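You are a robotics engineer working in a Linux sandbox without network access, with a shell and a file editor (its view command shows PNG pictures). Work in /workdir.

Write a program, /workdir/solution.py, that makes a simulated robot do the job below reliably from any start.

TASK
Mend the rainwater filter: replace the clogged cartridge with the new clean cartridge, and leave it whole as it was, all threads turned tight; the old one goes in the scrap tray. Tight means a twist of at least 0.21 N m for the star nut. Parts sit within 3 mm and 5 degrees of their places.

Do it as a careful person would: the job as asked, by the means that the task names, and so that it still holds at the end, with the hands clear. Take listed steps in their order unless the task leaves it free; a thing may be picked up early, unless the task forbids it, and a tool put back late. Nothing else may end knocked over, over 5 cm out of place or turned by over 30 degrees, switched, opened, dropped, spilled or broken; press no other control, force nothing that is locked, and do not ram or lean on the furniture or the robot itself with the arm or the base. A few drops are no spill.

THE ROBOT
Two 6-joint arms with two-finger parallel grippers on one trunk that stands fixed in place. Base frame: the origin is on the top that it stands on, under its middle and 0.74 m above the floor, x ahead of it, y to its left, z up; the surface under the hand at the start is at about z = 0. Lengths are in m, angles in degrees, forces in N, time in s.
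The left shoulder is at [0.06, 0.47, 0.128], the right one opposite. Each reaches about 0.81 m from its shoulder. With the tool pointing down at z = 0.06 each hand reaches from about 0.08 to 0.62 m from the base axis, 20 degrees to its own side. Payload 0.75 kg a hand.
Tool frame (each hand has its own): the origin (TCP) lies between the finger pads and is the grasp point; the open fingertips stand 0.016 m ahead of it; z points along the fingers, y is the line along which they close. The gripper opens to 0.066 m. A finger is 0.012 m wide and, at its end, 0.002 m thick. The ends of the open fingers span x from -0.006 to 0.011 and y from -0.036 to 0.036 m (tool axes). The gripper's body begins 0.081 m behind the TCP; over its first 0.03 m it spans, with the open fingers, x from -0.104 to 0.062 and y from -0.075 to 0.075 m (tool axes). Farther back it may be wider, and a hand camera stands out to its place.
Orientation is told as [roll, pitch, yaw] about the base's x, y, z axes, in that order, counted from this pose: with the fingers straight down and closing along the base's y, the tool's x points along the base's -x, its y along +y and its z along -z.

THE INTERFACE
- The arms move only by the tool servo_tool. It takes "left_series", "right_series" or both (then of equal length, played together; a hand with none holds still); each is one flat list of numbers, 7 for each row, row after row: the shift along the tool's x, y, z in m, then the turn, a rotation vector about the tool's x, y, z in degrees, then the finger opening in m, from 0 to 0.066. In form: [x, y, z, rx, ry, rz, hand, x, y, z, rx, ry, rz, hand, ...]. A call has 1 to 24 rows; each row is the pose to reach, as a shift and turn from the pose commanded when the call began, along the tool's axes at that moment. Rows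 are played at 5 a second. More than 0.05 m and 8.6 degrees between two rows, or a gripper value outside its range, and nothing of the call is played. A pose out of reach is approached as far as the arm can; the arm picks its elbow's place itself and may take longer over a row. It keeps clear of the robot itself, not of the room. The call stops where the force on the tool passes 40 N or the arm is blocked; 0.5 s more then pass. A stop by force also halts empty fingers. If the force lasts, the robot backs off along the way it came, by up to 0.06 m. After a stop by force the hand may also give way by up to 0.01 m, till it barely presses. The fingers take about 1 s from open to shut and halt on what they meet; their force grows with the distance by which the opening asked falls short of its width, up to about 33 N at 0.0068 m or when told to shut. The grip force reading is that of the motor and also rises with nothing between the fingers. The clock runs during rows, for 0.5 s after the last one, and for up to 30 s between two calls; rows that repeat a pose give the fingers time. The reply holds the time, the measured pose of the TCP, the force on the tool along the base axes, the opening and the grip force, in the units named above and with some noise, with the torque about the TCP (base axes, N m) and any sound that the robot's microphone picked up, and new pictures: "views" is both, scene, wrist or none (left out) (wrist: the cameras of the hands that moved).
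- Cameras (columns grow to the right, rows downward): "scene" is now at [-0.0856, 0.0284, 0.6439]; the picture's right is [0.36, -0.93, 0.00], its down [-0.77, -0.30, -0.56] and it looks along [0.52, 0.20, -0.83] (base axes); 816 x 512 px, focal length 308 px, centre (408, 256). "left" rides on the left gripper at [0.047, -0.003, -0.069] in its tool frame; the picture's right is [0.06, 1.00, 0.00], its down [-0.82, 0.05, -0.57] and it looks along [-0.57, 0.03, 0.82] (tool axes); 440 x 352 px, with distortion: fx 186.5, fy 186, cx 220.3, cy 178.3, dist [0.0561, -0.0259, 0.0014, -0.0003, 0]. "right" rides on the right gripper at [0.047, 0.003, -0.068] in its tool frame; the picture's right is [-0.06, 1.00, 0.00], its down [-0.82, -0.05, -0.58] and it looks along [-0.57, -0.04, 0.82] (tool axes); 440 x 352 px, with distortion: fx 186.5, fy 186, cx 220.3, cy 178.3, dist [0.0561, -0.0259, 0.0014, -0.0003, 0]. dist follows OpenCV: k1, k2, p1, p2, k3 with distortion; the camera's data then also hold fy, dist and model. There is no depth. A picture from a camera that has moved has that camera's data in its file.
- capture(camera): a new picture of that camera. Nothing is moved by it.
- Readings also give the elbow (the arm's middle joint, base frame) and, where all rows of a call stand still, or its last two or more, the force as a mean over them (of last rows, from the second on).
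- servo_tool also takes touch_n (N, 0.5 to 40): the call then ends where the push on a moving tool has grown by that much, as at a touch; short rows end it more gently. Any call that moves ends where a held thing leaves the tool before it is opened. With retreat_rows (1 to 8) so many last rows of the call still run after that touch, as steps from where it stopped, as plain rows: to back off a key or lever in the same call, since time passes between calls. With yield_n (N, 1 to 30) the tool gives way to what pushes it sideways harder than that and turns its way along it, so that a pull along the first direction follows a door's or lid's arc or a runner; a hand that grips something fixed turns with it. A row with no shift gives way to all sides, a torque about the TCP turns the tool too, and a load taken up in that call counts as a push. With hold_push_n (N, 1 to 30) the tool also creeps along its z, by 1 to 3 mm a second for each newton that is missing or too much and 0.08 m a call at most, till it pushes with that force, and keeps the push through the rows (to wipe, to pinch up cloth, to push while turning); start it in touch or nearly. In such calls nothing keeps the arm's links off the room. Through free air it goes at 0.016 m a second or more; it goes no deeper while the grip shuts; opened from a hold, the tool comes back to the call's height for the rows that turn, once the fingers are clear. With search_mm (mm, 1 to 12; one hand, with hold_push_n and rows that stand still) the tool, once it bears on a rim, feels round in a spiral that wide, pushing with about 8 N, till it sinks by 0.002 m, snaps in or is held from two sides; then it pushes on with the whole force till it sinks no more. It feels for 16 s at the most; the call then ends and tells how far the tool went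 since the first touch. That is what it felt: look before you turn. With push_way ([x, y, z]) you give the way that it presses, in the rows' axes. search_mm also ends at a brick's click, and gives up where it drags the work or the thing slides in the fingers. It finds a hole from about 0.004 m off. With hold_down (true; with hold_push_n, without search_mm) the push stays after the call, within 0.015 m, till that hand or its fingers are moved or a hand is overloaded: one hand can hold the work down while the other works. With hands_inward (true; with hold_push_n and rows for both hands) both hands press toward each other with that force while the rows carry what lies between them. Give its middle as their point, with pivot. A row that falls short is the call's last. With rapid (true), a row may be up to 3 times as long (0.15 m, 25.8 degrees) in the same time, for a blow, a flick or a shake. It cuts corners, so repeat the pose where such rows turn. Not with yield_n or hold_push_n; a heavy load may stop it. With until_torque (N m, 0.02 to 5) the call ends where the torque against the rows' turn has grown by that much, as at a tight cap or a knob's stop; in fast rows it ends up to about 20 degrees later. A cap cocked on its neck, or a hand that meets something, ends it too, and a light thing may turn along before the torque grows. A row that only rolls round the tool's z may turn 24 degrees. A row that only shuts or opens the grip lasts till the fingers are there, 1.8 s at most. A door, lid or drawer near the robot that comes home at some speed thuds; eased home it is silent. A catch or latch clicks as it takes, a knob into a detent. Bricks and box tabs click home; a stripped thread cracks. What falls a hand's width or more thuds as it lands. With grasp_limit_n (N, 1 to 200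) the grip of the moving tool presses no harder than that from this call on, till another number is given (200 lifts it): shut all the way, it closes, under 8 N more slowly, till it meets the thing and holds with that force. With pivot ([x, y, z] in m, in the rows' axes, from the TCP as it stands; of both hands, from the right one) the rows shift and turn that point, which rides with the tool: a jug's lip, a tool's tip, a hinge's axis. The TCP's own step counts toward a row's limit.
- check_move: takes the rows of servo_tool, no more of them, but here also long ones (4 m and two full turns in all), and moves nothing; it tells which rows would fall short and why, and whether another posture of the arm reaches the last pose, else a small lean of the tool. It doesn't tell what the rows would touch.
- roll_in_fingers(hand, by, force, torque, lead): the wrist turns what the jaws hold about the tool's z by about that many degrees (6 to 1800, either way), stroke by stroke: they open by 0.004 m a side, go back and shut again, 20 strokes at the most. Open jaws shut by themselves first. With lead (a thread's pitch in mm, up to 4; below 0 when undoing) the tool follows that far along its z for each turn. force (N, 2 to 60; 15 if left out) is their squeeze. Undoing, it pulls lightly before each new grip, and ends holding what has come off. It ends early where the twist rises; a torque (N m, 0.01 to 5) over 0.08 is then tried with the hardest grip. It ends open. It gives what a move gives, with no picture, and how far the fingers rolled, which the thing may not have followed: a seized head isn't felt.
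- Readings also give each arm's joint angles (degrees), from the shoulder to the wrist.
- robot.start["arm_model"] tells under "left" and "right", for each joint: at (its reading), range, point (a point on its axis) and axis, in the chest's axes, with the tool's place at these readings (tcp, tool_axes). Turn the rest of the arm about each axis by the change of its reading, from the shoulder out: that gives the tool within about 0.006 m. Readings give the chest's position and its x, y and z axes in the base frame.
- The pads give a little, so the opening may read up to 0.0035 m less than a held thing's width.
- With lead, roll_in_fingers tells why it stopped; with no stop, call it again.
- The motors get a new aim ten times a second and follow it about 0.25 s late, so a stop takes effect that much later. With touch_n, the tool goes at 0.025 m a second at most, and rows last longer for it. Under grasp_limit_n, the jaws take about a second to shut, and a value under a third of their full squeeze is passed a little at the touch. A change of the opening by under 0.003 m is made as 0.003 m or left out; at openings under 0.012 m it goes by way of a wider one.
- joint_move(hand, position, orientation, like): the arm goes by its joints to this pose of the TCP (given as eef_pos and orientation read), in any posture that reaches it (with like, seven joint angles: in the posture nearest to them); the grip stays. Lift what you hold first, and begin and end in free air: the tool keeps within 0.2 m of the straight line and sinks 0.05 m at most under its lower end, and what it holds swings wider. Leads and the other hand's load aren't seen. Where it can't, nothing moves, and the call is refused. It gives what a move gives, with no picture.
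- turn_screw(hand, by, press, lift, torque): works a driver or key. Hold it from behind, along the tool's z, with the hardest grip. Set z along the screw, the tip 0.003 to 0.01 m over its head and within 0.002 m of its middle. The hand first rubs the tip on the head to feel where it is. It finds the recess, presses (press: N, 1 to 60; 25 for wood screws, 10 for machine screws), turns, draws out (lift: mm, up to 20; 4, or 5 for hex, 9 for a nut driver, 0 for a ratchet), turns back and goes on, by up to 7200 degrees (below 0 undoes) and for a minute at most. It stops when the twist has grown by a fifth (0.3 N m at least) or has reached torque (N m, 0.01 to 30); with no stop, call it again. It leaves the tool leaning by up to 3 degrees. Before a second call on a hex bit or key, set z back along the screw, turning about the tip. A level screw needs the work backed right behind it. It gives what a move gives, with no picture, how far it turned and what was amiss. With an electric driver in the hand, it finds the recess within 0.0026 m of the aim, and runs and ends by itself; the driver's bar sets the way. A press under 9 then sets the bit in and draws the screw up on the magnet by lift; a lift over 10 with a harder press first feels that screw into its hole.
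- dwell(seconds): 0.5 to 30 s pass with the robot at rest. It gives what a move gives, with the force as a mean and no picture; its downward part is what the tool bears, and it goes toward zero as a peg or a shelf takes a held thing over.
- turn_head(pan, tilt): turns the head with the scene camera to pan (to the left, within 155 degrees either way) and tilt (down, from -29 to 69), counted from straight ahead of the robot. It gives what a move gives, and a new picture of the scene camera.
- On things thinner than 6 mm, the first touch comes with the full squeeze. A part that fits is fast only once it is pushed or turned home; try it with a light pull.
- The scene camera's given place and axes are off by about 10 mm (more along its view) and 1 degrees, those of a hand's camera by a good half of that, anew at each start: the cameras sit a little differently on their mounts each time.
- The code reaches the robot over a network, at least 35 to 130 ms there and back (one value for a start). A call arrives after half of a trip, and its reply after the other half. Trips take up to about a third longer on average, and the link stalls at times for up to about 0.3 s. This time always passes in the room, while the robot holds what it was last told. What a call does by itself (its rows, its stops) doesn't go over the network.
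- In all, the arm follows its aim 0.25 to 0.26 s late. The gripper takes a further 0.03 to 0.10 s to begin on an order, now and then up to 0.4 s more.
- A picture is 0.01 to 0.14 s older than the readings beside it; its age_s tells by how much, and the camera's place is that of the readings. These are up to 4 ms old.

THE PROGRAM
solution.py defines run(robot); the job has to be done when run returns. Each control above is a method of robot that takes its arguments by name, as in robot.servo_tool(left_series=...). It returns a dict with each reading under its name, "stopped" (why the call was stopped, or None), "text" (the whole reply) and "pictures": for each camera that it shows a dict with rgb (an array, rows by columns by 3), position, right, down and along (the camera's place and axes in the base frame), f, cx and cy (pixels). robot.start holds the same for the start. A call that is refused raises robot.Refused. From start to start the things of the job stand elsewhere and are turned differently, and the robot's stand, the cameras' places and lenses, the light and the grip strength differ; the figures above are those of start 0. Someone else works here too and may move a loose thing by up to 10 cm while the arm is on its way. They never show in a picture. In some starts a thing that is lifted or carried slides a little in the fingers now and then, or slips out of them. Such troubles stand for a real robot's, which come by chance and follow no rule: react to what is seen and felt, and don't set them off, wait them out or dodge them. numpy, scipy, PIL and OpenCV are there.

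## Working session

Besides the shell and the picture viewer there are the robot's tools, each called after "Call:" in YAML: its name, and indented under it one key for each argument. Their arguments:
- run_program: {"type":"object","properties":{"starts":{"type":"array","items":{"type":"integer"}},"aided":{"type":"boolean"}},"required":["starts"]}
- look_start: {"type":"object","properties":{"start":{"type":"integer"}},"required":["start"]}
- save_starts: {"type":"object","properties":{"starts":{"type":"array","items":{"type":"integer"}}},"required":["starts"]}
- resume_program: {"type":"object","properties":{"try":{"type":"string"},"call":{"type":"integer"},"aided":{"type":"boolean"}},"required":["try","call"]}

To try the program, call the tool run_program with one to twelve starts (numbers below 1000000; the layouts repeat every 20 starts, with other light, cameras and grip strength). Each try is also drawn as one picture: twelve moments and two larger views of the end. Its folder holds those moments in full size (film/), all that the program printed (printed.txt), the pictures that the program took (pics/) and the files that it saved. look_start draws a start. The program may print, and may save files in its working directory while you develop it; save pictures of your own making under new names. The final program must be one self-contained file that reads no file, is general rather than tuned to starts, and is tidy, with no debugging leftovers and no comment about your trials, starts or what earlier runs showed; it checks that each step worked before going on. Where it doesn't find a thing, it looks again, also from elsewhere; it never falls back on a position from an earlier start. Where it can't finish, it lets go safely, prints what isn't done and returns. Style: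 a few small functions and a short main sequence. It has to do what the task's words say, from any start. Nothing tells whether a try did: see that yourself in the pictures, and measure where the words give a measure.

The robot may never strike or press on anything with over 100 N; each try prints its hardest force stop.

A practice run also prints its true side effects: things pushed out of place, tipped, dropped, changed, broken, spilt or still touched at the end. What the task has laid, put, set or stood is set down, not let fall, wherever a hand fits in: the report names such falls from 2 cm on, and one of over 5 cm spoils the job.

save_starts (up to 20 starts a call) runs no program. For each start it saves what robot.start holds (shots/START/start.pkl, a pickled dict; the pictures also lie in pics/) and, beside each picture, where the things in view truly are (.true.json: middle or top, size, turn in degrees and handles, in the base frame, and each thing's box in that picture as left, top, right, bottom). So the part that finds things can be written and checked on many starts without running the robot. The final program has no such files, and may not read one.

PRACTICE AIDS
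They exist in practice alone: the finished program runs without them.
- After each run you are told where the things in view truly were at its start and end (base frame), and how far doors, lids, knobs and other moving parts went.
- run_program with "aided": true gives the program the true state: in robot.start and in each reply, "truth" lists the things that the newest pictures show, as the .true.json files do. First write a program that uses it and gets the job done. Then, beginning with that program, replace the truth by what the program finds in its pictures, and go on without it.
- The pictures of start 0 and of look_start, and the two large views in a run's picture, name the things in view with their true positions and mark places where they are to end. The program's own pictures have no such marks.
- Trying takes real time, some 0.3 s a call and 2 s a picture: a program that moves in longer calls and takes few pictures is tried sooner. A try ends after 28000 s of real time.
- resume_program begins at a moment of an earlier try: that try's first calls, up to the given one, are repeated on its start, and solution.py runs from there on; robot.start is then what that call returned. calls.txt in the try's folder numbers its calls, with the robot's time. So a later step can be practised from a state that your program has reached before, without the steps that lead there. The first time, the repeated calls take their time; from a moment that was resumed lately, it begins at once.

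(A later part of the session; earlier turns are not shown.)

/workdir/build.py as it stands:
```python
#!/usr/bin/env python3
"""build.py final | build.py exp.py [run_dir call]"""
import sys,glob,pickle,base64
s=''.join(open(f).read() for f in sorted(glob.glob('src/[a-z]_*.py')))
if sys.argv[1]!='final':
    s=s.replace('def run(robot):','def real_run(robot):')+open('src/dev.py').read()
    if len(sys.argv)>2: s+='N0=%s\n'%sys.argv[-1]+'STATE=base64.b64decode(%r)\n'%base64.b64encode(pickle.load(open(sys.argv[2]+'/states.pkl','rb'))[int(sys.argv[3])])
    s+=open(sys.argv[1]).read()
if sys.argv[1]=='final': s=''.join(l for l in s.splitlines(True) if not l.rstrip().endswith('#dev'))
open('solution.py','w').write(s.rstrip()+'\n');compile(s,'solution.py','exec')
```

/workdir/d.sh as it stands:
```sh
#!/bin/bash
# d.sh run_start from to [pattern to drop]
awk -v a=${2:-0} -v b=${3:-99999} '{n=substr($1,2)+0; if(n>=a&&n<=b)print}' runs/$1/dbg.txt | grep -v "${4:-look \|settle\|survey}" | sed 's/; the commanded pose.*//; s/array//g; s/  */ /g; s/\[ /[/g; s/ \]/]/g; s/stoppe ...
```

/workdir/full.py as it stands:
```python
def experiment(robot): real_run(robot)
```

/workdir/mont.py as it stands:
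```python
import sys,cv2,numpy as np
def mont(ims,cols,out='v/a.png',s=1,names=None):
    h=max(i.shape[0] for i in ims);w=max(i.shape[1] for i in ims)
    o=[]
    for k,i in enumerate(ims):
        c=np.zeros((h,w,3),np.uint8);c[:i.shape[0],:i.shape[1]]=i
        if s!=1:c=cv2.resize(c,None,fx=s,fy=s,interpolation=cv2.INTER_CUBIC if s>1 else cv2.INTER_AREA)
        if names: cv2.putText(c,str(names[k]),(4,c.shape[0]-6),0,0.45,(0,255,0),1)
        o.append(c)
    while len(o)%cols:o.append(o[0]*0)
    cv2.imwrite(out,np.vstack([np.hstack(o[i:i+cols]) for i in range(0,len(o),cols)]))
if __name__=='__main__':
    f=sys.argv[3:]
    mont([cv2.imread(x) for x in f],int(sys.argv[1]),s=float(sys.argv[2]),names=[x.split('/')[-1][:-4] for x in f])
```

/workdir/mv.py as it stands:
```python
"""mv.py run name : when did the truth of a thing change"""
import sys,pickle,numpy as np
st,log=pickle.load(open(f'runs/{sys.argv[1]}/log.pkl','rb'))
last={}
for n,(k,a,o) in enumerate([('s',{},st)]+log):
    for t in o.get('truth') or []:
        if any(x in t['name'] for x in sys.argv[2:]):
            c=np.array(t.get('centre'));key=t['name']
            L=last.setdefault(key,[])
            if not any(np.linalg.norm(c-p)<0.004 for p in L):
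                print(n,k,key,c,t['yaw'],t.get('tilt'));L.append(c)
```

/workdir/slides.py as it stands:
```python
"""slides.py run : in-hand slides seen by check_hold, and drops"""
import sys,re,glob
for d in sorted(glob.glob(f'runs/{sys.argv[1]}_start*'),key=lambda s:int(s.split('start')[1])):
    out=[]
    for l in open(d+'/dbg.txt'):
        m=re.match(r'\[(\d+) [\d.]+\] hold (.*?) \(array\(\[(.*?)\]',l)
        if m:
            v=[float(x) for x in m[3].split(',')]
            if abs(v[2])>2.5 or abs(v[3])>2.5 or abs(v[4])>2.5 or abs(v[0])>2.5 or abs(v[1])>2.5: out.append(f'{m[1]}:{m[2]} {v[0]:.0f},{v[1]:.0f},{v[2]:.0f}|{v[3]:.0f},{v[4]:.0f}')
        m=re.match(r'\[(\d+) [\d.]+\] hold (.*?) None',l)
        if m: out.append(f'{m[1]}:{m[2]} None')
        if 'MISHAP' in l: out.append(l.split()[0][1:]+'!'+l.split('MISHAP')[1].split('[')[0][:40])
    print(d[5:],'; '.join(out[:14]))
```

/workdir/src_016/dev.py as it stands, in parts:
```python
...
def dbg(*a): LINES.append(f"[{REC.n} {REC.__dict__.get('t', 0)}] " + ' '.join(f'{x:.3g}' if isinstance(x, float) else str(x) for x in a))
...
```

```bash
cd /workdir && ./d.sh 024_start6 0 560 'look \|settle\|survey\|merit\|seek\|lower\|hold\|touch' | sed 's/(\[0.17, 0.012[^)]*), //g' | cut -c1-190 | head -60; python mv.py 024_start6 leaflet; grep twist runs/024_start6/dbg.txt | awk '{printf "%s ",$4}'
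```

```text
[486 0] checkpoint
[486 0] travel left [162.96 6.47 203.27] [191.57 218.23] [220.19 429.99 317.9] [203.27 203.27 317.9] 0
[490 862.4] grip right nut right 0 0.0172 0.0535
[490 862.4] travel right [218.6 -432.81 318.71] [80. -300.] [61.33 -281.85 78.33] [318.71 204.34 94.02] 0
[494 871.0] standing right nut None [([0.215, -0.328, 0.013], 97.0, 73)]
[494 871.0] MISHAP the right nut is not where it was [([0.215, -0.328, 0.013], 97.0, 73)]
[496 873.8] travel right [61.87 -282.87 119.74] [80. -300.] [220.01 -430.01 317.9] [119.74 204. 317.9] 0
[499 881.7] found right nut [206.66 -324.27 32.93] [0. 0. 1.] [([0.215, -0.328, 0.013], 97.0, 73)]
[500 883.1] grip right nut right 0 0.196 0.0535
[500 883.1] travel right [216.71 -429.34 321.57] [200. -330.] [206.66 -324.27 77.93] [321.57 244.94 194.04] 0
[505 893.6] standing right nut (([14.78, -11.73, -15.1 , -103.05, 2.74, -142.75]), ([221.44, -336. , 17.83]), ([0.95, 0.01, 0.32])) [([0.215, -0.328, 0.013], 97.0, 73)]
[505 893.6] grip right nut right -40 2.21 0.00713
[505 893.6] grip right nut right -30 1.69 0.00842
[505 893.6] grip right nut right -15 1.37 0.00939
[505 893.6] grip right nut right -1 1.09 0.11
[505 893.6] grip right nut right 1 0.462 0.118
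[505 893.6] grip right nut right 30 1.3 0.00867
[505 893.6] grip right nut right 42 1.9 0.00819
[505 893.6] travel right [205.84 -325.2 76.93] [200. -330.] [217.81 -336.06 93.46] [194.11 216.09 216.09] 0
[510 900.9] standing right nut (([-0.45, -0.14, -1.06, 2.72, 0.54, -0.17]), ([220.99, -336.15, 16.77]), ([0.95, -0. , 0.31])) [([0.215, -0.328, 0.013], 97.0, 73)]
[517 910.7] travel right [218.69 -334.95 44.43] [-10. -210.] [-37.23 -199.44 48.03] [215.37 215.37 48.03] 0
[525 923.4] >  ['row 3 (right hand): touch
[526 924.8] >  ['row 6 (right hand): touch
[529 929.6] standing right nut (([-1.17, 2.64, 0.23, 40.79, 4.52, -17.48]), ([-41.87, -196.33, 18.48]), ([-0.95, -0.04, 0.3])) [([-0.021, -0.186, 0.014], -76.0, 74)]
[529 929.6] MISHAP the right nut had to be put within reach, upright [([-0.021, -0.186, 0.014], -76.0, 74)]
[531 932.5] travel right [-39.46 -199.78 119.68] [80. -300.] [220.01 -430.01 317.9] [119.68 204.74 317.9] 0
[534 938.2] grip right nut right -40 0.00622 0.00729
[534 938.2] grip right nut right -30 0.00623 0.00901
[534 938.2] grip right nut right -15 0.00625 0.0098
[534 938.2] grip right nut right -1 0.00627 0.108
[534 938.2] grip right nut right 1 0.0103 0.12
[534 938.2] grip right nut right 30 0.00941 0.00835
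[534 938.2] grip right nut right 42 0.00943 0.00792
[534 938.2] travel right [220.17 -430.85 316.32] [80. -300.] [-46.4 -196.53 91.08] [316.32 226.79 91.08] 0
[537 948.4] standing right nut (([0.76, 0.35, -0.09, 7.81, 0.86, -0.81]), ([-41.11, -195.99, 18.39]), ([-0.95, -0.07, 0.31])) [([-0.021, -0.186, 0.014], -76.0, 74)]
[544 958.4] travel right [-43.46 -196.91 41.89] [-10. -210.] [39.76 -180.27 60.63] [50.95 56.59 60.63] 0
[551 969.2] >  ['row 6 (right hand): touch
[552 971.6] >  ['row 4 (right hand): touch
[553 973.0] >  ['row 4 (right hand): touch
[556 977.0] standing right nut (([1.3 , 0.98, 0.02, -0.09, -0.15, 2.58]), ([39.26, -177.28, 33.02]), ([-0., 0., 1.])) [([0.045, -0.17, 0.019], -176.0, 0)]
[556 977.0] MISHAP the right nut had to be put within reach, upright [([0.045, -0.17, 0.019], -176.0, 0)]
[558 979.7] travel right [34.6 -182.22 138.39] [127.3 -306.12] [220.01 -430.01 317.9] [138.39 204. 317.9] 0
0 s leaflet [ 0.383 -0.295  0.133] -81.0 0
0.19 0.26 0.41 0.45 0.05 0.12 0.08 0.11 0.13 0.28 0.12 0.11 0.13 0.33 0.3 0.27 0.1 0.15 0.27 0.27 0.34 0.32 0.15 0.16 0.17 0.34 0.37 0.37 0.34 0.35 0.15 0.15 0.34 0.32 0.38 0.37 0.4 0.34 0.38 0.37 0.13 0.19 0.41 0.42 0.28 0.44 0.51 
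```

```bash
cd /workdir && ./build.py full.py
```

```text
(no output)
```

Call:
run_program:
  starts: [20,21,22,23,24,25,26,27,28,29,30,31]
  aided: true

```text
start 20: the program ran to its end; ended at 1020 s after 601 calls; force stops 0; side effects: none; picture: runs/025_start20/film.png
truly, at the start (base frame, m): clean cartridge middle [0.246, -0.156, 0.039], turned 179.0 degrees; filter cover middle [0.27, 0.03, 0.095], turned -90.0 degrees; star nut middle [0.27, 0.112, 0.143], turned -90.0 degrees; star nut middle [0.27, -0.052, 0.143], turned -90.0 degrees; scrap top [0.344, 0.344, 0.004], turned -69.0 degrees; leaflet middle [0.491, -0.23, 0.133], turned -86.0 degrees; scrap tray middle [0.344, 0.344, 0.018], turned -69.0 degrees
truly, at the end (base frame, m): filter cover middle [0.27, 0.031, 0.095], turned -90.0 degrees; star nut middle [0.27, 0.112, 0.143], turned 126.0 degrees; star nut middle [0.27, -0.052, 0.143], turned 146.0 degrees; clogged cartridge middle [0.344, 0.347, 0.043], turned -23.0 degrees; scrap top [0.344, 0.344, 0.004], turned -69.0 degrees; scrap tray middle [0.344, 0.344, 0.018], turned -69.0 degrees; leaflet middle [0.491, -0.23, 0.133], turned -86.0 degrees
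The filter is whole and tight; the clogged cartridge is in the scrap tray.

start 21: the program ran to its end; ended at 1095 s after 611 calls; force stops 0; side effects: none; picture: runs/025_start21/film.png
truly, at the start (base frame, m): clean cartridge middle [0.161, -0.222, 0.039], turned -77.0 degrees; filter cover middle [0.22, -0.02, 0.095], turned -90.0 degrees; star nut middle [0.22, 0.062, 0.143], turned -90.0 degrees; star nut middle [0.22, -0.102, 0.143], turned -90.0 degrees; scrap top [0.267, 0.209, 0.004], turned -64.0 degrees; scrap tray middle [0.267, 0.209, 0.018], turned -64.0 degrees; leaflet middle [0.424, -0.306, 0.133], turned -81.0 degrees
truly, at the end (base frame, m): filter cover middle [0.221, -0.019, 0.095], turned -90.0 degrees; star nut middle [0.22, 0.062, 0.143], turned 103.0 degrees; star nut middle [0.22, -0.102, 0.143], turned 91.0 degrees; clogged cartridge middle [0.257, 0.221, 0.043], turned -10.0 degrees; scrap top [0.267, 0.209, 0.004], turned -64.0 degrees; leaflet middle [0.424, -0.306, 0.133], turned -81.0 degrees; scrap tray middle [0.267, 0.209, 0.018], turned -64.0 degrees
The filter is whole and tight; the clogged cartridge is in the scrap tray.

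start 22: the program ran to its end; ended at 1082 s after 623 calls; force stops 0; side effects: none; picture: runs/025_start22/film.png
truly, at the start (base frame, m): clean cartridge middle [0.316, -0.127, 0.039], turned 168.0 degrees; filter cover middle [0.27, 0.08, 0.095], turned -90.0 degrees; star nut middle [0.27, 0.162, 0.143], turned -90.0 degrees; star nut middle [0.27, -0.002, 0.143], turned -90.0 degrees; scrap top [0.27, 0.302, 0.004], turned -73.0 degrees; scrap tray middle [0.27, 0.302, 0.018], turned -73.0 degrees
truly, at the end (base frame, m): filter cover middle [0.269, 0.081, 0.095], turned -90.0 degrees; star nut middle [0.27, 0.162, 0.143], turned 129.0 degrees; star nut middle [0.27, -0.002, 0.143], turned 135.0 degrees; clogged cartridge middle [0.268, 0.305, 0.043], turned -28.0 degrees; scrap top [0.27, 0.302, 0.004], turned -73.0 degrees; scrap tray middle [0.27, 0.302, 0.018], turned -73.0 degrees
The filter is whole and tight; the clogged cartridge is in the scrap tray.

start 23: the program ran to its end; ended at 1066 s after 598 calls; force stops 0; side effects: none; picture: runs/025_start23/film.png
truly, at the start (base frame, m): clean cartridge middle [0.147, -0.268, 0.039], turned -3.0 degrees; filter cover middle [0.17, -0.07, 0.095], turned -90.0 degrees; star nut middle [0.17, 0.012, 0.143], turned -90.0 degrees; star nut middle [0.17, -0.152, 0.143], turned -90.0 degrees; scrap top [0.295, 0.147, 0.004], turned -53.0 degrees; leaflet middle [0.366, -0.272, 0.133], turned -95.0 degrees; scrap tray middle [0.295, 0.147, 0.018], turned -53.0 degrees
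truly, at the end (base frame, m): filter cover middle [0.169, -0.07, 0.095], turned -90.0 degrees; star nut middle [0.17, 0.012, 0.143], turned 109.0 degrees; star nut middle [0.17, -0.152, 0.143], turned 152.0 degrees; clogged cartridge middle [0.297, 0.148, 0.043], turned -23.0 degrees; scrap top [0.295, 0.147, 0.004], turned -53.0 degrees; leaflet middle [0.366, -0.272, 0.133], turned -95.0 degrees; scrap tray middle [0.295, 0.147, 0.018], turned -53.0 degrees
The filter is whole and tight; the clogged cartridge is in the scrap tray.

start 24: the program ran to its end; ended at 431 s after 236 calls; force stops 0; side effects: none; picture: runs/025_start24/film.png
truly, at the start (base frame, m): clean cartridge middle [0.283, -0.297, 0.039], turned 180.0 degrees; filter cover middle [0.27, -0.02, 0.095], turned -90.0 degrees; star nut middle [0.27, 0.062, 0.143], turned -90.0 degrees; star nut middle [0.27, -0.102, 0.143], turned -90.0 degrees; scrap top [0.241, 0.234, 0.004], turned -85.0 degrees; scrap tray middle [0.241, 0.234, 0.018], turned -85.0 degrees; leaflet middle [0.463, -0.346, 0.133], turned -86.0 degrees
truly, at the end (base frame, m): clean cartridge middle [0.283, -0.297, 0.039], turned 180.0 degrees; filter cover middle [0.27, -0.02, 0.095], turned -90.0 degrees; star nut middle [0.402, 0.212, 0.019], turned 61.0 degrees; star nut middle [0.185, -0.268, 0.019], turned -61.0 degrees; scrap top [0.241, 0.234, 0.004], turned -85.0 degrees; leaflet middle [0.463, -0.346, 0.133], turned -86.0 degrees; scrap tray middle [0.241, 0.234, 0.018], turned -85.0 degrees
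the right nut is not where it was; trying again
the right nut is not where it was; trying again
Stopped: the right nut is not to be seen. Not done: take off the right nut; take off the cover; take off the strainer; scrap the clogged cartridge; put in the clean cartridge; put in the strainer; put in the cover; screw on the left nut; screw on the right nut; tighten the left nut; tighten the right nut; tighten the left nut; last look at the clogged cartridge

start 25: the program ran to its end; ended at 1023 s after 588 calls; force stops 0; side effects: none; picture: runs/025_start25/film.png
truly, at the start (base frame, m): clean cartridge middle [0.04, -0.107, 0.039], turned 143.0 degrees; filter cover middle [0.17, -0.02, 0.095], turned -90.0 degrees; star nut middle [0.17, 0.062, 0.143], turned -90.0 degrees; star nut middle [0.17, -0.102, 0.143], turned -90.0 degrees; scrap top [0.159, 0.232, 0.004], turned -116.0 degrees; scrap tray middle [0.159, 0.232, 0.018], turned -116.0 degrees; leaflet middle [0.335, -0.387, 0.133], turned -75.0 degrees
truly, at the end (base frame, m): filter cover middle [0.169, -0.02, 0.095], turned -90.0 degrees; star nut middle [0.17, 0.062, 0.143], turned 110.0 degrees; star nut middle [0.17, -0.102, 0.143], turned 154.0 degrees; clogged cartridge middle [0.159, 0.232, 0.043], turned -41.0 degrees; leaflet middle [0.335, -0.387, 0.133], turned -75.0 degrees; scrap tray middle [0.159, 0.232, 0.018], turned -116.0 degrees
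The filter is whole and tight; the clogged cartridge is in the scrap tray.

start 26: the program ran to its end; ended at 1046 s after 609 calls; force stops 0; side effects: none; picture: runs/025_start26/film.png
truly, at the start (base frame, m): clean cartridge middle [0.182, -0.273, 0.039], turned -100.0 degrees; filter cover middle [0.17, -0.07, 0.095], turned -90.0 degrees; star nut middle [0.17, 0.012, 0.143], turned -90.0 degrees; star nut middle [0.17, -0.152, 0.143], turned -90.0 degrees; scrap top [0.137, 0.18, 0.004], turned -112.0 degrees; leaflet middle [0.383, -0.295, 0.133], turned -81.0 degrees
truly, at the end (base frame, m): filter cover middle [0.17, -0.069, 0.095], turned -90.0 degrees; star nut middle [0.17, 0.012, 0.143], turned 110.0 degrees; star nut middle [0.17, -0.152, 0.143], turned 37.0 degrees; clogged cartridge middle [0.139, 0.183, 0.043], turned -68.0 degrees; leaflet middle [0.383, -0.295, 0.133], turned -81.0 degrees; scrap tray middle [0.137, 0.18, 0.018], turned -112.0 degrees
the strainer slipped out of the fingers; trying again
The filter is whole and tight; the clogged cartridge is in the scrap tray.

start 27: the program ran to its end; ended at 1070 s after 625 calls; force stops 0; side effects: none; picture: runs/025_start27/film.png
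truly, at the start (base frame, m): clean cartridge middle [0.336, -0.282, 0.039], turned -78.0 degrees; filter cover middle [0.32, -0.07, 0.095], turned -90.0 degrees; star nut middle [0.32, 0.012, 0.143], turned -90.0 degrees; star nut middle [0.32, -0.152, 0.143], turned -90.0 degrees; scrap top [0.382, 0.201, 0.004], turned -125.0 degrees; leaflet middle [0.546, -0.372, 0.133], turned -81.0 degrees; scrap tray middle [0.382, 0.201, 0.018], turned -125.0 degrees
truly, at the end (base frame, m): filter cover middle [0.32, -0.069, 0.095], turned -90.0 degrees; star nut middle [0.32, 0.012, 0.143], turned 110.0 degrees; star nut middle [0.32, -0.152, 0.143], turned 138.0 degrees; clogged cartridge middle [0.386, 0.206, 0.043], turned -81.0 degrees; scrap top [0.382, 0.201, 0.004], turned -125.0 degrees; leaflet middle [0.546, -0.372, 0.133], turned -81.0 degrees; scrap tray middle [0.382, 0.201, 0.018], turned -125.0 degrees
The filter is whole and tight; the clogged cartridge is in the scrap tray.

start 28: the program ran to its end; ended at 1132 s after 649 calls; force stops 0; side effects: none; picture: runs/025_start28/film.png
truly, at the start (base frame, m): clean cartridge middle [0.182, -0.143, 0.039], turned -51.0 degrees; filter cover middle [0.32, -0.07, 0.095], turned -90.0 degrees; star nut middle [0.32, 0.012, 0.143], turned -90.0 degrees; star nut middle [0.32, -0.152, 0.143], turned -90.0 degrees; scrap top [0.251, 0.167, 0.004], turned -92.0 degrees; scrap tray middle [0.251, 0.167, 0.018], turned -92.0 degrees; leaflet middle [0.542, -0.255, 0.133], turned -94.0 degrees
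truly, at the end (base frame, m): filter cover middle [0.319, -0.07, 0.095], turned -90.0 degrees; star nut middle [0.32, 0.012, 0.143], turned 124.0 degrees; star nut middle [0.32, -0.152, 0.143], turned 135.0 degrees; clogged cartridge middle [0.251, 0.168, 0.043], turned -107.0 degrees; scrap tray middle [0.251, 0.167, 0.018], turned -92.0 degrees; leaflet middle [0.542, -0.255, 0.133], turned -94.0 degrees
the cover slipped out of the fingers; trying again
the clogged cartridge slipped out of the fingers; trying again
The filter is whole and tight; the clogged cartridge is in the scrap tray.

start 29: the program ran to its end; ended at 1001 s after 582 calls; force stops 0; side effects: none; picture: runs/025_start29/film.png
truly, at the start (base frame, m): clean cartridge middle [0.26, -0.235, 0.039], turned -76.0 degrees; filter cover middle [0.17, -0.07, 0.095], turned -90.0 degrees; star nut middle [0.17, 0.012, 0.143], turned -90.0 degrees; star nut middle [0.17, -0.152, 0.143], turned -90.0 degrees; scrap top [0.07, 0.219, 0.004], turned -130.0 degrees; leaflet middle [0.424, -0.342, 0.133], turned -92.0 degrees
truly, at the end (base frame, m): filter cover middle [0.17, -0.069, 0.095], turned -90.0 degrees; star nut middle [0.17, 0.012, 0.143], turned 110.0 degrees; star nut middle [0.17, -0.152, 0.143], turned 153.0 degrees; clogged cartridge middle [0.069, 0.22, 0.043], turned -115.0 degrees; leaflet middle [0.424, -0.342, 0.133], turned -92.0 degrees; scrap tray middle [0.07, 0.219, 0.018], turned -130.0 degrees
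The filter is whole and tight; the clogged cartridge is in the scrap tray.

start 30: the program ran to its end; ended at 1058 s after 613 calls; force stops 0; side effects: none; picture: runs/025_start30/film.png
truly, at the start (base frame, m): clean cartridge middle [0.254, -0.191, 0.039], turned 45.0 degrees; filter cover middle [0.22, -0.02, 0.095], turned -90.0 degrees; star nut middle [0.22, 0.062, 0.143], turned -90.0 degrees; star nut middle [0.22, -0.102, 0.143], turned -90.0 degrees; scrap top [0.192, 0.272, 0.004], turned -72.0 degrees; leaflet middle [0.461, -0.221, 0.133], turned -91.0 degrees; scrap tray middle [0.192, 0.272, 0.018], turned -72.0 degrees
truly, at the end (base frame, m): filter cover middle [0.22, -0.019, 0.095], turned -90.0 degrees; star nut middle [0.22, 0.062, 0.143], turned 110.0 degrees; star nut middle [0.22, -0.102, 0.143], turned 158.0 degrees; clogged cartridge middle [0.192, 0.272, 0.043], turned -87.0 degrees; scrap top [0.192, 0.272, 0.004], turned -72.0 degrees; scrap tray middle [0.192, 0.272, 0.018], turned -72.0 degrees; leaflet middle [0.461, -0.221, 0.133], turned -91.0 degrees
The filter is whole and tight; the clogged cartridge is in the scrap tray.

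start 31: the program ran to its end; ended at 1090 s after 613 calls; force stops 0; side effects: none; picture: runs/025_start31/film.png
truly, at the start (base frame, m): clean cartridge middle [0.282, -0.194, 0.039], turned 179.0 degrees; filter cover middle [0.27, 0.08, 0.095], turned -90.0 degrees; star nut middle [0.27, 0.162, 0.143], turned -90.0 degrees; star nut middle [0.27, -0.002, 0.143], turned -90.0 degrees; scrap top [0.349, 0.353, 0.004], turned -100.0 degrees; scrap tray middle [0.349, 0.353, 0.018], turned -100.0 degrees; leaflet middle [0.513, -0.12, 0.133], turned -90.0 degrees
truly, at the end (base frame, m): filter cover middle [0.27, 0.081, 0.095], turned -90.0 degrees; star nut middle [0.27, 0.162, 0.143], turned 143.0 degrees; star nut middle [0.27, -0.002, 0.143], turned -98.0 degrees; clogged cartridge middle [0.346, 0.352, 0.043], turned -40.0 degrees; scrap top [0.349, 0.353, 0.004], turned -100.0 degrees; scrap tray middle [0.349, 0.353, 0.018], turned -100.0 degrees
the right nut had to be put within reach, upright; trying again
The filter is whole and tight; the clogged cartridge is in the scrap tray.
```

```bash
cd /workdir; cat > tw.py <<'EOF'
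"""tw.py run : snug and twist readings"""
import sys,re,glob
for d in sorted(glob.glob(f'runs/{sys.argv[1]}_start*'),key=lambda s:int(s.split('start')[1])):
    out=''
    for l in open(d+'/dbg.txt'):
        m=re.match(r'\[(\d+) [\d.]+\] (twist|snug) (\S+)',l)
        if m: out+=f" {'s'*(m[2]=='snug')}{float(m[3])*100:.0f}"
        elif 'checkpoint' in l and out and out[-1]!='|': out+=' |'
    print(d[5:],out)
EOF
python tw.py 025; python slides.py 025; ./d.sh 025_start24 185 240 'settle\|survey\|grip\|travel' | cut -c1-200 | head -30
```

```text
025_start20  s11 s15 | s35 | 8 5 7 4 5 2 8 3 12 29 42 45 | 14 16 18 24 40 43 43 | 36 52 56 |
025_start21  s16 | s37 | 5 5 4 2 1 2 5 6 5 26 41 51 | 12 14 23 29 34 41 47 | 32 72 80 |
025_start22  s17 | s36 | 5 4 2 6 1 2 2 0 7 30 44 47 | 16 22 16 23 42 41 | 43 51 |
025_start23  s30 | s23 | 5 5 7 4 5 7 6 6 2 2 9 8 4 4 19 32 41 44 | 13 20 24 34 39 43 48 | 36 68 80 |
025_start24 
025_start25  s38 | s28 | 2 6 5 8 7 3 5 3 4 4 7 3 7 1 11 26 42 49 | 9 15 26 30 42 51 | 37 55 69 |
025_start26  s22 | s35 | 4 3 6 9 4 5 7 4 8 4 5 16 34 35 42 46 | 21 18 26 34 32 43 48 | 41 59 |
025_start27  s13 s20 | s42 | 4 4 3 6 9 16 51 52 | 13 20 22 20 22 35 39 43 52 | 43 82 |
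025_start28  s39 | s30 | 4 1 2 5 9 1 6 5 4 4 5 7 5 6 28 38 42 54 | 17 15 26 33 39 46 48 | 42 67 |
025_start29  s24 | s30 | 3 4 3 6 4 4 3 5 7 6 1 19 40 42 53 | 17 19 24 27 39 38 47 55 | 48 54 |
025_start30  s16 | s39 | -1 9 3 3 6 29 32 41 48 | 14 15 15 22 27 42 41 | 31 53 59 |
025_start31  s26 | s30 | -2 1 3 6 7 8 7 10 5 10 3 4 14 68 83 | 7 13 17 31 38 41 43 | 42 62 |
025_start20 260:clogged cartridge 0,1,-4|-0,-0; 269:clogged cartridge -0,0,3|0,-0
025_start21 248:clogged cartridge 1,2,-0|-7,4; 250:clogged cartridge -0,-0,-4|-1,0
025_start22 
025_start23 
025_start24 197! the right nut is not where it was ; 206! the right nut is not where it was 
025_start25 
025_start26 239! the strainer slipped out of the fingers
025_start27 242:strainer -0,0,-4|0,-0
025_start28 218! the cover slipped out of the fingers ; 236:cover 0,-0,-4|0,1; 286! the clogged cartridge slipped out of th; 300:clogged cartridge -2,2,-2|-5,-5; 307:clogged cartridge 0,0,-3|0,0
025_start29 
025_start30 
025_start31 442:right nut -0,1,-0|-8,-3; 444:right nut -0,0,-0|1,-18; 448:right nut -0,-3,2|-0,0; 456! the right nut had to be put within reac
[185 338.2] look right 0.95 140 [0.4 -0.47 -0.18 -0.12 -0.13 -0.03]
[185 338.2] merit right nut [0.94 0.48 0.91] 0.943
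[185 338.2] hold right nut (([0.29, -0.03, -0.55, -0. , 0.05, -6.3]), ([264.66, -112.39, 176.48]), np.float64(0.025125391019627772)) [([0.402, 0.212, 0.019], 61.0, 0), ([0.269, -0.101, 0.163], 139.0, 
[187 340.6] look right 0.909 187 [-0.1 -0.31 0.28 -0.06 -0.03 -0.09]
[187 340.6] merit right nut [0.91 0.91 0.89] 0.914
[187 340.6] hold right nut (([-0.32, 0.01, -0.31, 0.01, 0.09, -0.12]), ([263.83, -112.66, 206.02]), np.float64(0.18379354790127253)) [([0.402, 0.212, 0.019], 61.0, 0), ([0.269, -0.102, 0.192], 139.0, 
[191 349.9] look right 0 0 [0. 0. 0. 0. 0. 0.]
[191 349.9] merit right nut [0.97 0.88 0.91] 0.971
[191 349.9] hold right nut (([0.01, 0.14, 0.05, -0.05, -0.11, 0.84]), ([179.76, -279.71, 58.72]), np.float64(0.5322403261969045)) [([0.402, 0.212, 0.019], 61.0, 0), ([0.185, -0.268, 0.044], -59.0, 1)]
[193 351.4] look right 0 0 [0. 0. 0. 0. 0. 0.]
[193 351.4] merit right nut [0.97 0.94 0.94] 0.971
[193 351.4] hold right nut (([0.03, 0.07, -0.26, -0.04, -0.08, 1.02]), ([179.59, -279.29, 43.44]), np.float64(0.08188671485375934)) [([0.402, 0.212, 0.019], 61.0, 0), ([0.185, -0.268, 0.029], -60.0, 1
[194 351.4] >  ['row 6 (right hand): touch
[194 353.4] lower 0.997 [0.9, 1.4, -0.8]
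[197 356.3] look right 1 1 [0. 0. 0. 0. 0. 0.]
[197 356.3] seek right nut 0.536 0.07 [0.5 0.54 0.43 0.43 0.5 0.54 0.43 0.43 0.45 0.46 0.45 0.39 0.44 0.48 0.46 0.47 0.47 0.41 0.41 0.36 0.45 0.44 0.53 0.4]
[197 356.3] standing right nut None [([0.402, 0.212, 0.019], 61.0, 0), ([0.185, -0.268, 0.019], -61.0, 0)]
[197 356.3] MISHAP the right nut is not where it was [([0.402, 0.212, 0.019], 61.0, 0), ([0.185, -0.268, 0.019], -61.0, 0)]
[202 364.4] seek right nut 0.934 0.0717 [0.93]
[202 364.4] found right nut [177.29 -277.45 32.76] [-0. -0. 1.] [([0.402, 0.212, 0.019], 61.0, 0), ([0.185, -0.268, 0.019], -61.0, 0)]
[203 365.5] seek clean cartridge 0.893 0.078 [0.89]
[203 365.5] seek left nut 0.967 0.151 [0.97]
[203 365.5] seek right nut 0.934 0.118 [0.93]
[206 369.9] look right 0 0 [0. 0. 0. 0. 0. 0.]
[206 369.9] seek right nut 0.643 0.0347 [0.39 0.48 0.5 0.54 0.39 0.61 0.64 0.52 0.45 0.41 0.49 0.32 0.46 0.42 0.43 0.53 0.41 0.41 0.44 0.32 0.45 0.39 0.56 0.54]
[206 369.9] standing right nut None [([0.402, 0.212, 0.019], 61.0, 0), ([0.185, -0.268, 0.019], -61.0, 0)]
[206 369.9] MISHAP the right nut is not where it was [([0.402, 0.212, 0.019], 61.0, 0), ([0.185, -0.268, 0.019], -61.0, 0)]
[211 378.2] seek right nut None None []
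[212 380.0] seek right nut None None []
[213 381.9] seek right nut None None []
```

```bash
cd /workdir && python mont.py 2 0.85 runs/025_start24/o0197.jpg runs/025_start24/o0206.jpg $(ls runs/025_start31/o044[24].jpg); ./d.sh 025_start31 430 458 'settle\|survey\|grip\|travel\|look' | sed 's/(\[0.27, 0.162[^)]*), //g' | cut -c1-230
```

```text
[432 769.7] seek clogged cartridge 0.978 0.456 [0.98]
[432 769.7] seek right nut 0.585 0.0783 [0.54 0.54 0.55 0.54 0.54 0.51 0.57 0.58]
[435 775.4] seek right nut 0.706 72.8 [0.02 0. 0. 0. 0.37 0.49 0.27 0.38 0.17 0.17 0.12 0.17 0.67 0.42 0.65 0.5 0.34 0.35 0.47 0.31 0.37 0.38 0.21 0.36]
[435 775.4] standing right nut (([-4.94, -55.46, -15.75, -71.4 , -14.51, -5.9]), ([135.85, -237.62, 17.11]), ([-0.13, 0.95, 0.3])) [([0.135, -0.229, 0.016], 4.0, 90)]
[438 782.8] seek right nut 0.732 79.1 [0.59 0.52 0.73 0.6 0.43 0.43 0.38 0.29 0.53 0.53 0.41 0.62 0.49 0.53 0.54 0.66 0.33 0.4 0.36 0.39 0.32 0.48 0.45 0.45]
[438 782.8] standing right nut (([0.65, -0.82, -1.3 , -7.62, 13.51, -0.97]), ([136.5 , -238.44, 15.81]), ([-0.06, 0.98, 0.19])) [([0.135, -0.229, 0.016], 4.0, 90)]
[442 789.9] merit right nut [0.56 0.48 0.49 0.55 0.37 0.42 0.49 0.32] 0.812
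[442 789.9] hold right nut (([-0.12, 0.64, -0.39, -7.89, -3.03, -0.7]), ([135.83, -237.84, 15.41]), np.float64(87.12599487640546)) [([0.134, -0.23, 0.015], 4.0, 90)]
[444 792.2] merit right nut [0.79 0.79 0.81 0.51 0.44 0.48 0.44 0.44] 0.806
[444 792.2] hold right nut (([-0.05, 0.03, -0.24, 0.8 , -17.97, -0.77]), ([135.98, -236.99, 34.09]), np.float64(87.64767267543634)) [([0.135, -0.229, 0.034], 4.0, 90)]
[448 799.2] merit right nut [0.83 0.88 0.93] 0.931
[448 799.2] hold right nut (([-0.49, -2.55, 2.19, -0.01, 0.04, -17.42]), ([300.42, -124.96, 61.16]), np.float64(0.4016899611182949)) [([0.295, -0.098, 0.045], 22.0, 3)]
[450 801.0] merit right nut [1. 0.97 0.97] 1
[450 801.0] hold right nut (([0.04, -0.33, 0.15, -0.01, 0. , 2.45]), ([298.62, -120.39, 45.95]), np.float64(0.6135901797558267)) [([0.294, -0.093, 0.03], 40.0, 3)]
[451 801.0] >  ['row 6 (right hand): touch
[451 803.4] lower 2.8 [0.5, 0.1, -0.4]
[452 803.4] >  ['row 4 (right hand): touch
[452 804.8] lower 2.74 [-0.4, 0.2, 0.2]
[453 806.4] lower 2.54 [1.3, -1.3, 6.9]
[456 809.2] seek right nut 0.943 0.326 [0.49 0.94]
[456 809.2] standing right nut (([0.75, 0.4 , 0.21, 0.33, -0.03, -23.86]), ([303. , -117.11, 33.21]), ([-0. , -0.01, 1.])) [([0.298, -0.091, 0.019], 38.0, 0)]
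[456 809.2] MISHAP the right nut had to be put within reach, upright [([0.298, -0.091, 0.019], 38.0, 0)]
```

View /workdir/v/a.png

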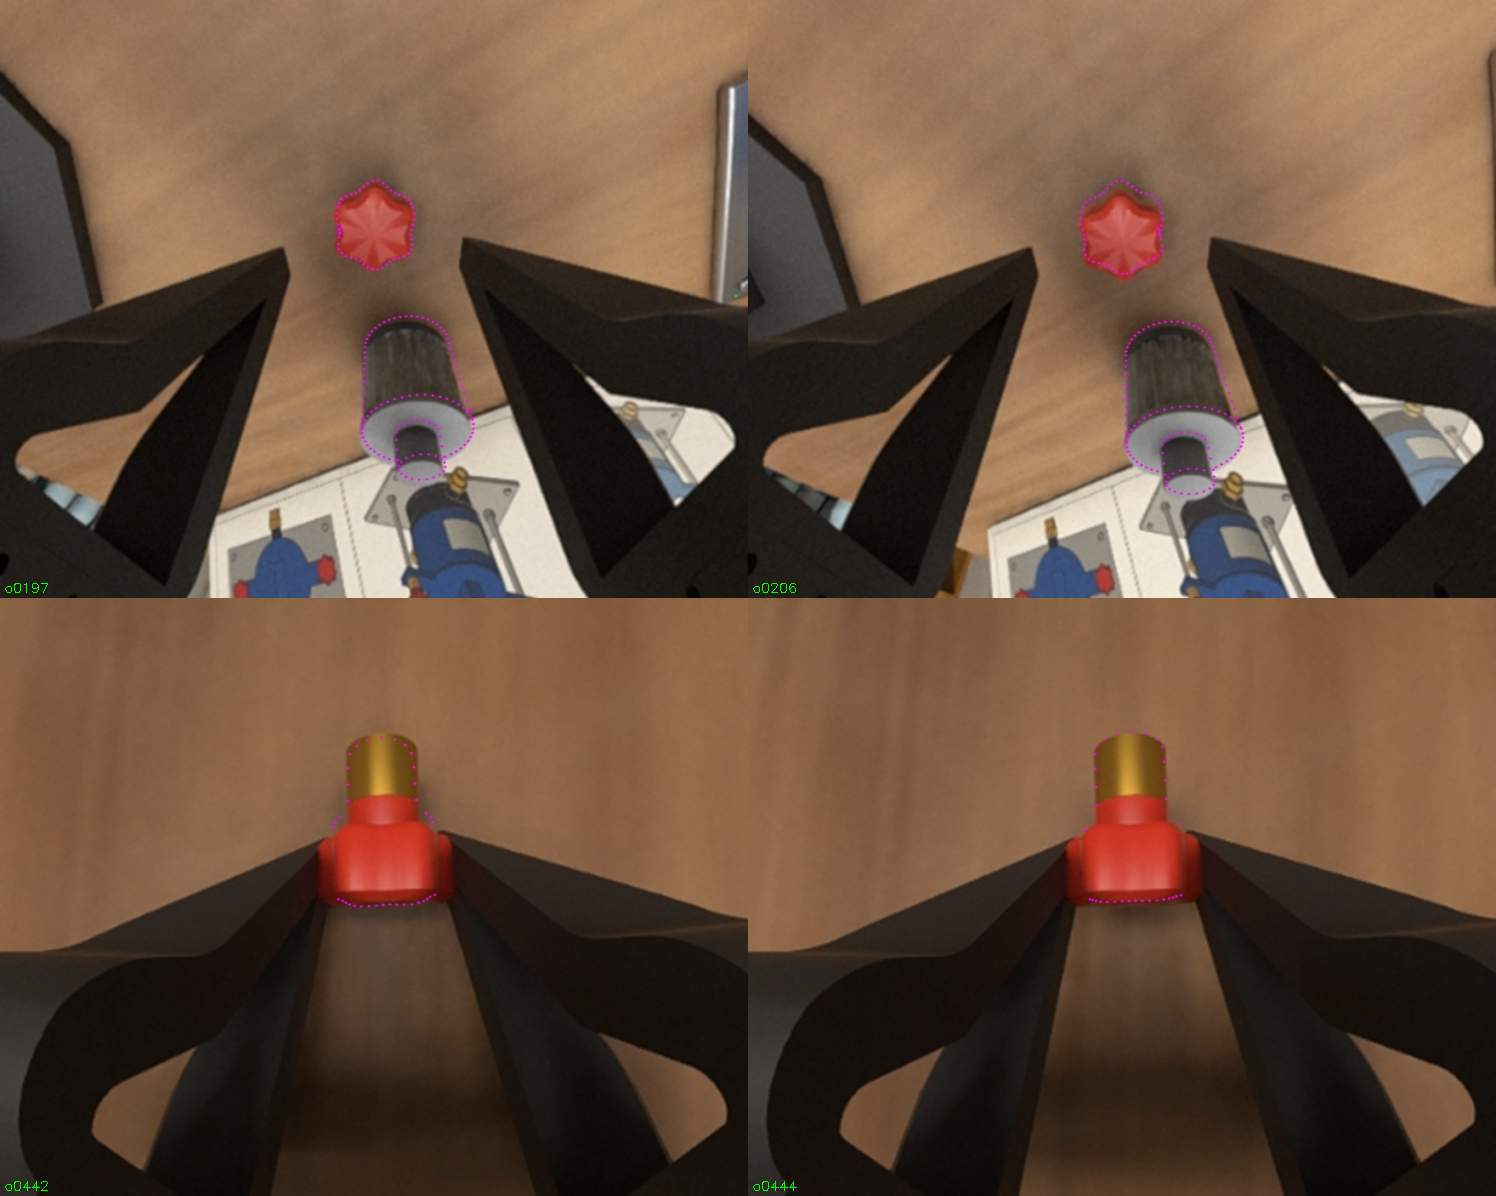

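```bash
cd /workdir && ls && wc -l src/*.py
```

```text
ba.py
build.py
cal2.pkl
d.sh
dims.py
e.py
e1.py
e2.py
e3.py
e4.py
e5.py
e6.py
e7.py
e8.py
e9.py
e_common.py
full.py
geo.py
hs.py
kin.py
mont.py
mounts.pkl
mv.py
ov
p1.py
pics
rd.py
rec.py
reclib.py
runs
shots
slides.py
solution.py
src
src_012
src_016
src_old
start0
sub.py
t1.py
t10.py
t11.py
t12.py
t13.py
t14.py
t15.py
t16.py
t17.py
t18.py
t19.py
t2.py
t20.py
t21.py
t22.py
t23.py
t3.py
t4.py
t5.py
t6.py
t7.py
t8.py
t9.py
trk.py
tw.py
tw2.py
v
x1.py
  244 src/a_geometry.py
  300 src/b_vision.py
  232 src/c_arm.py
  212 src/d_bench.py
   54 src/dev.py
  541 src/e_job.py
 1583 total
```

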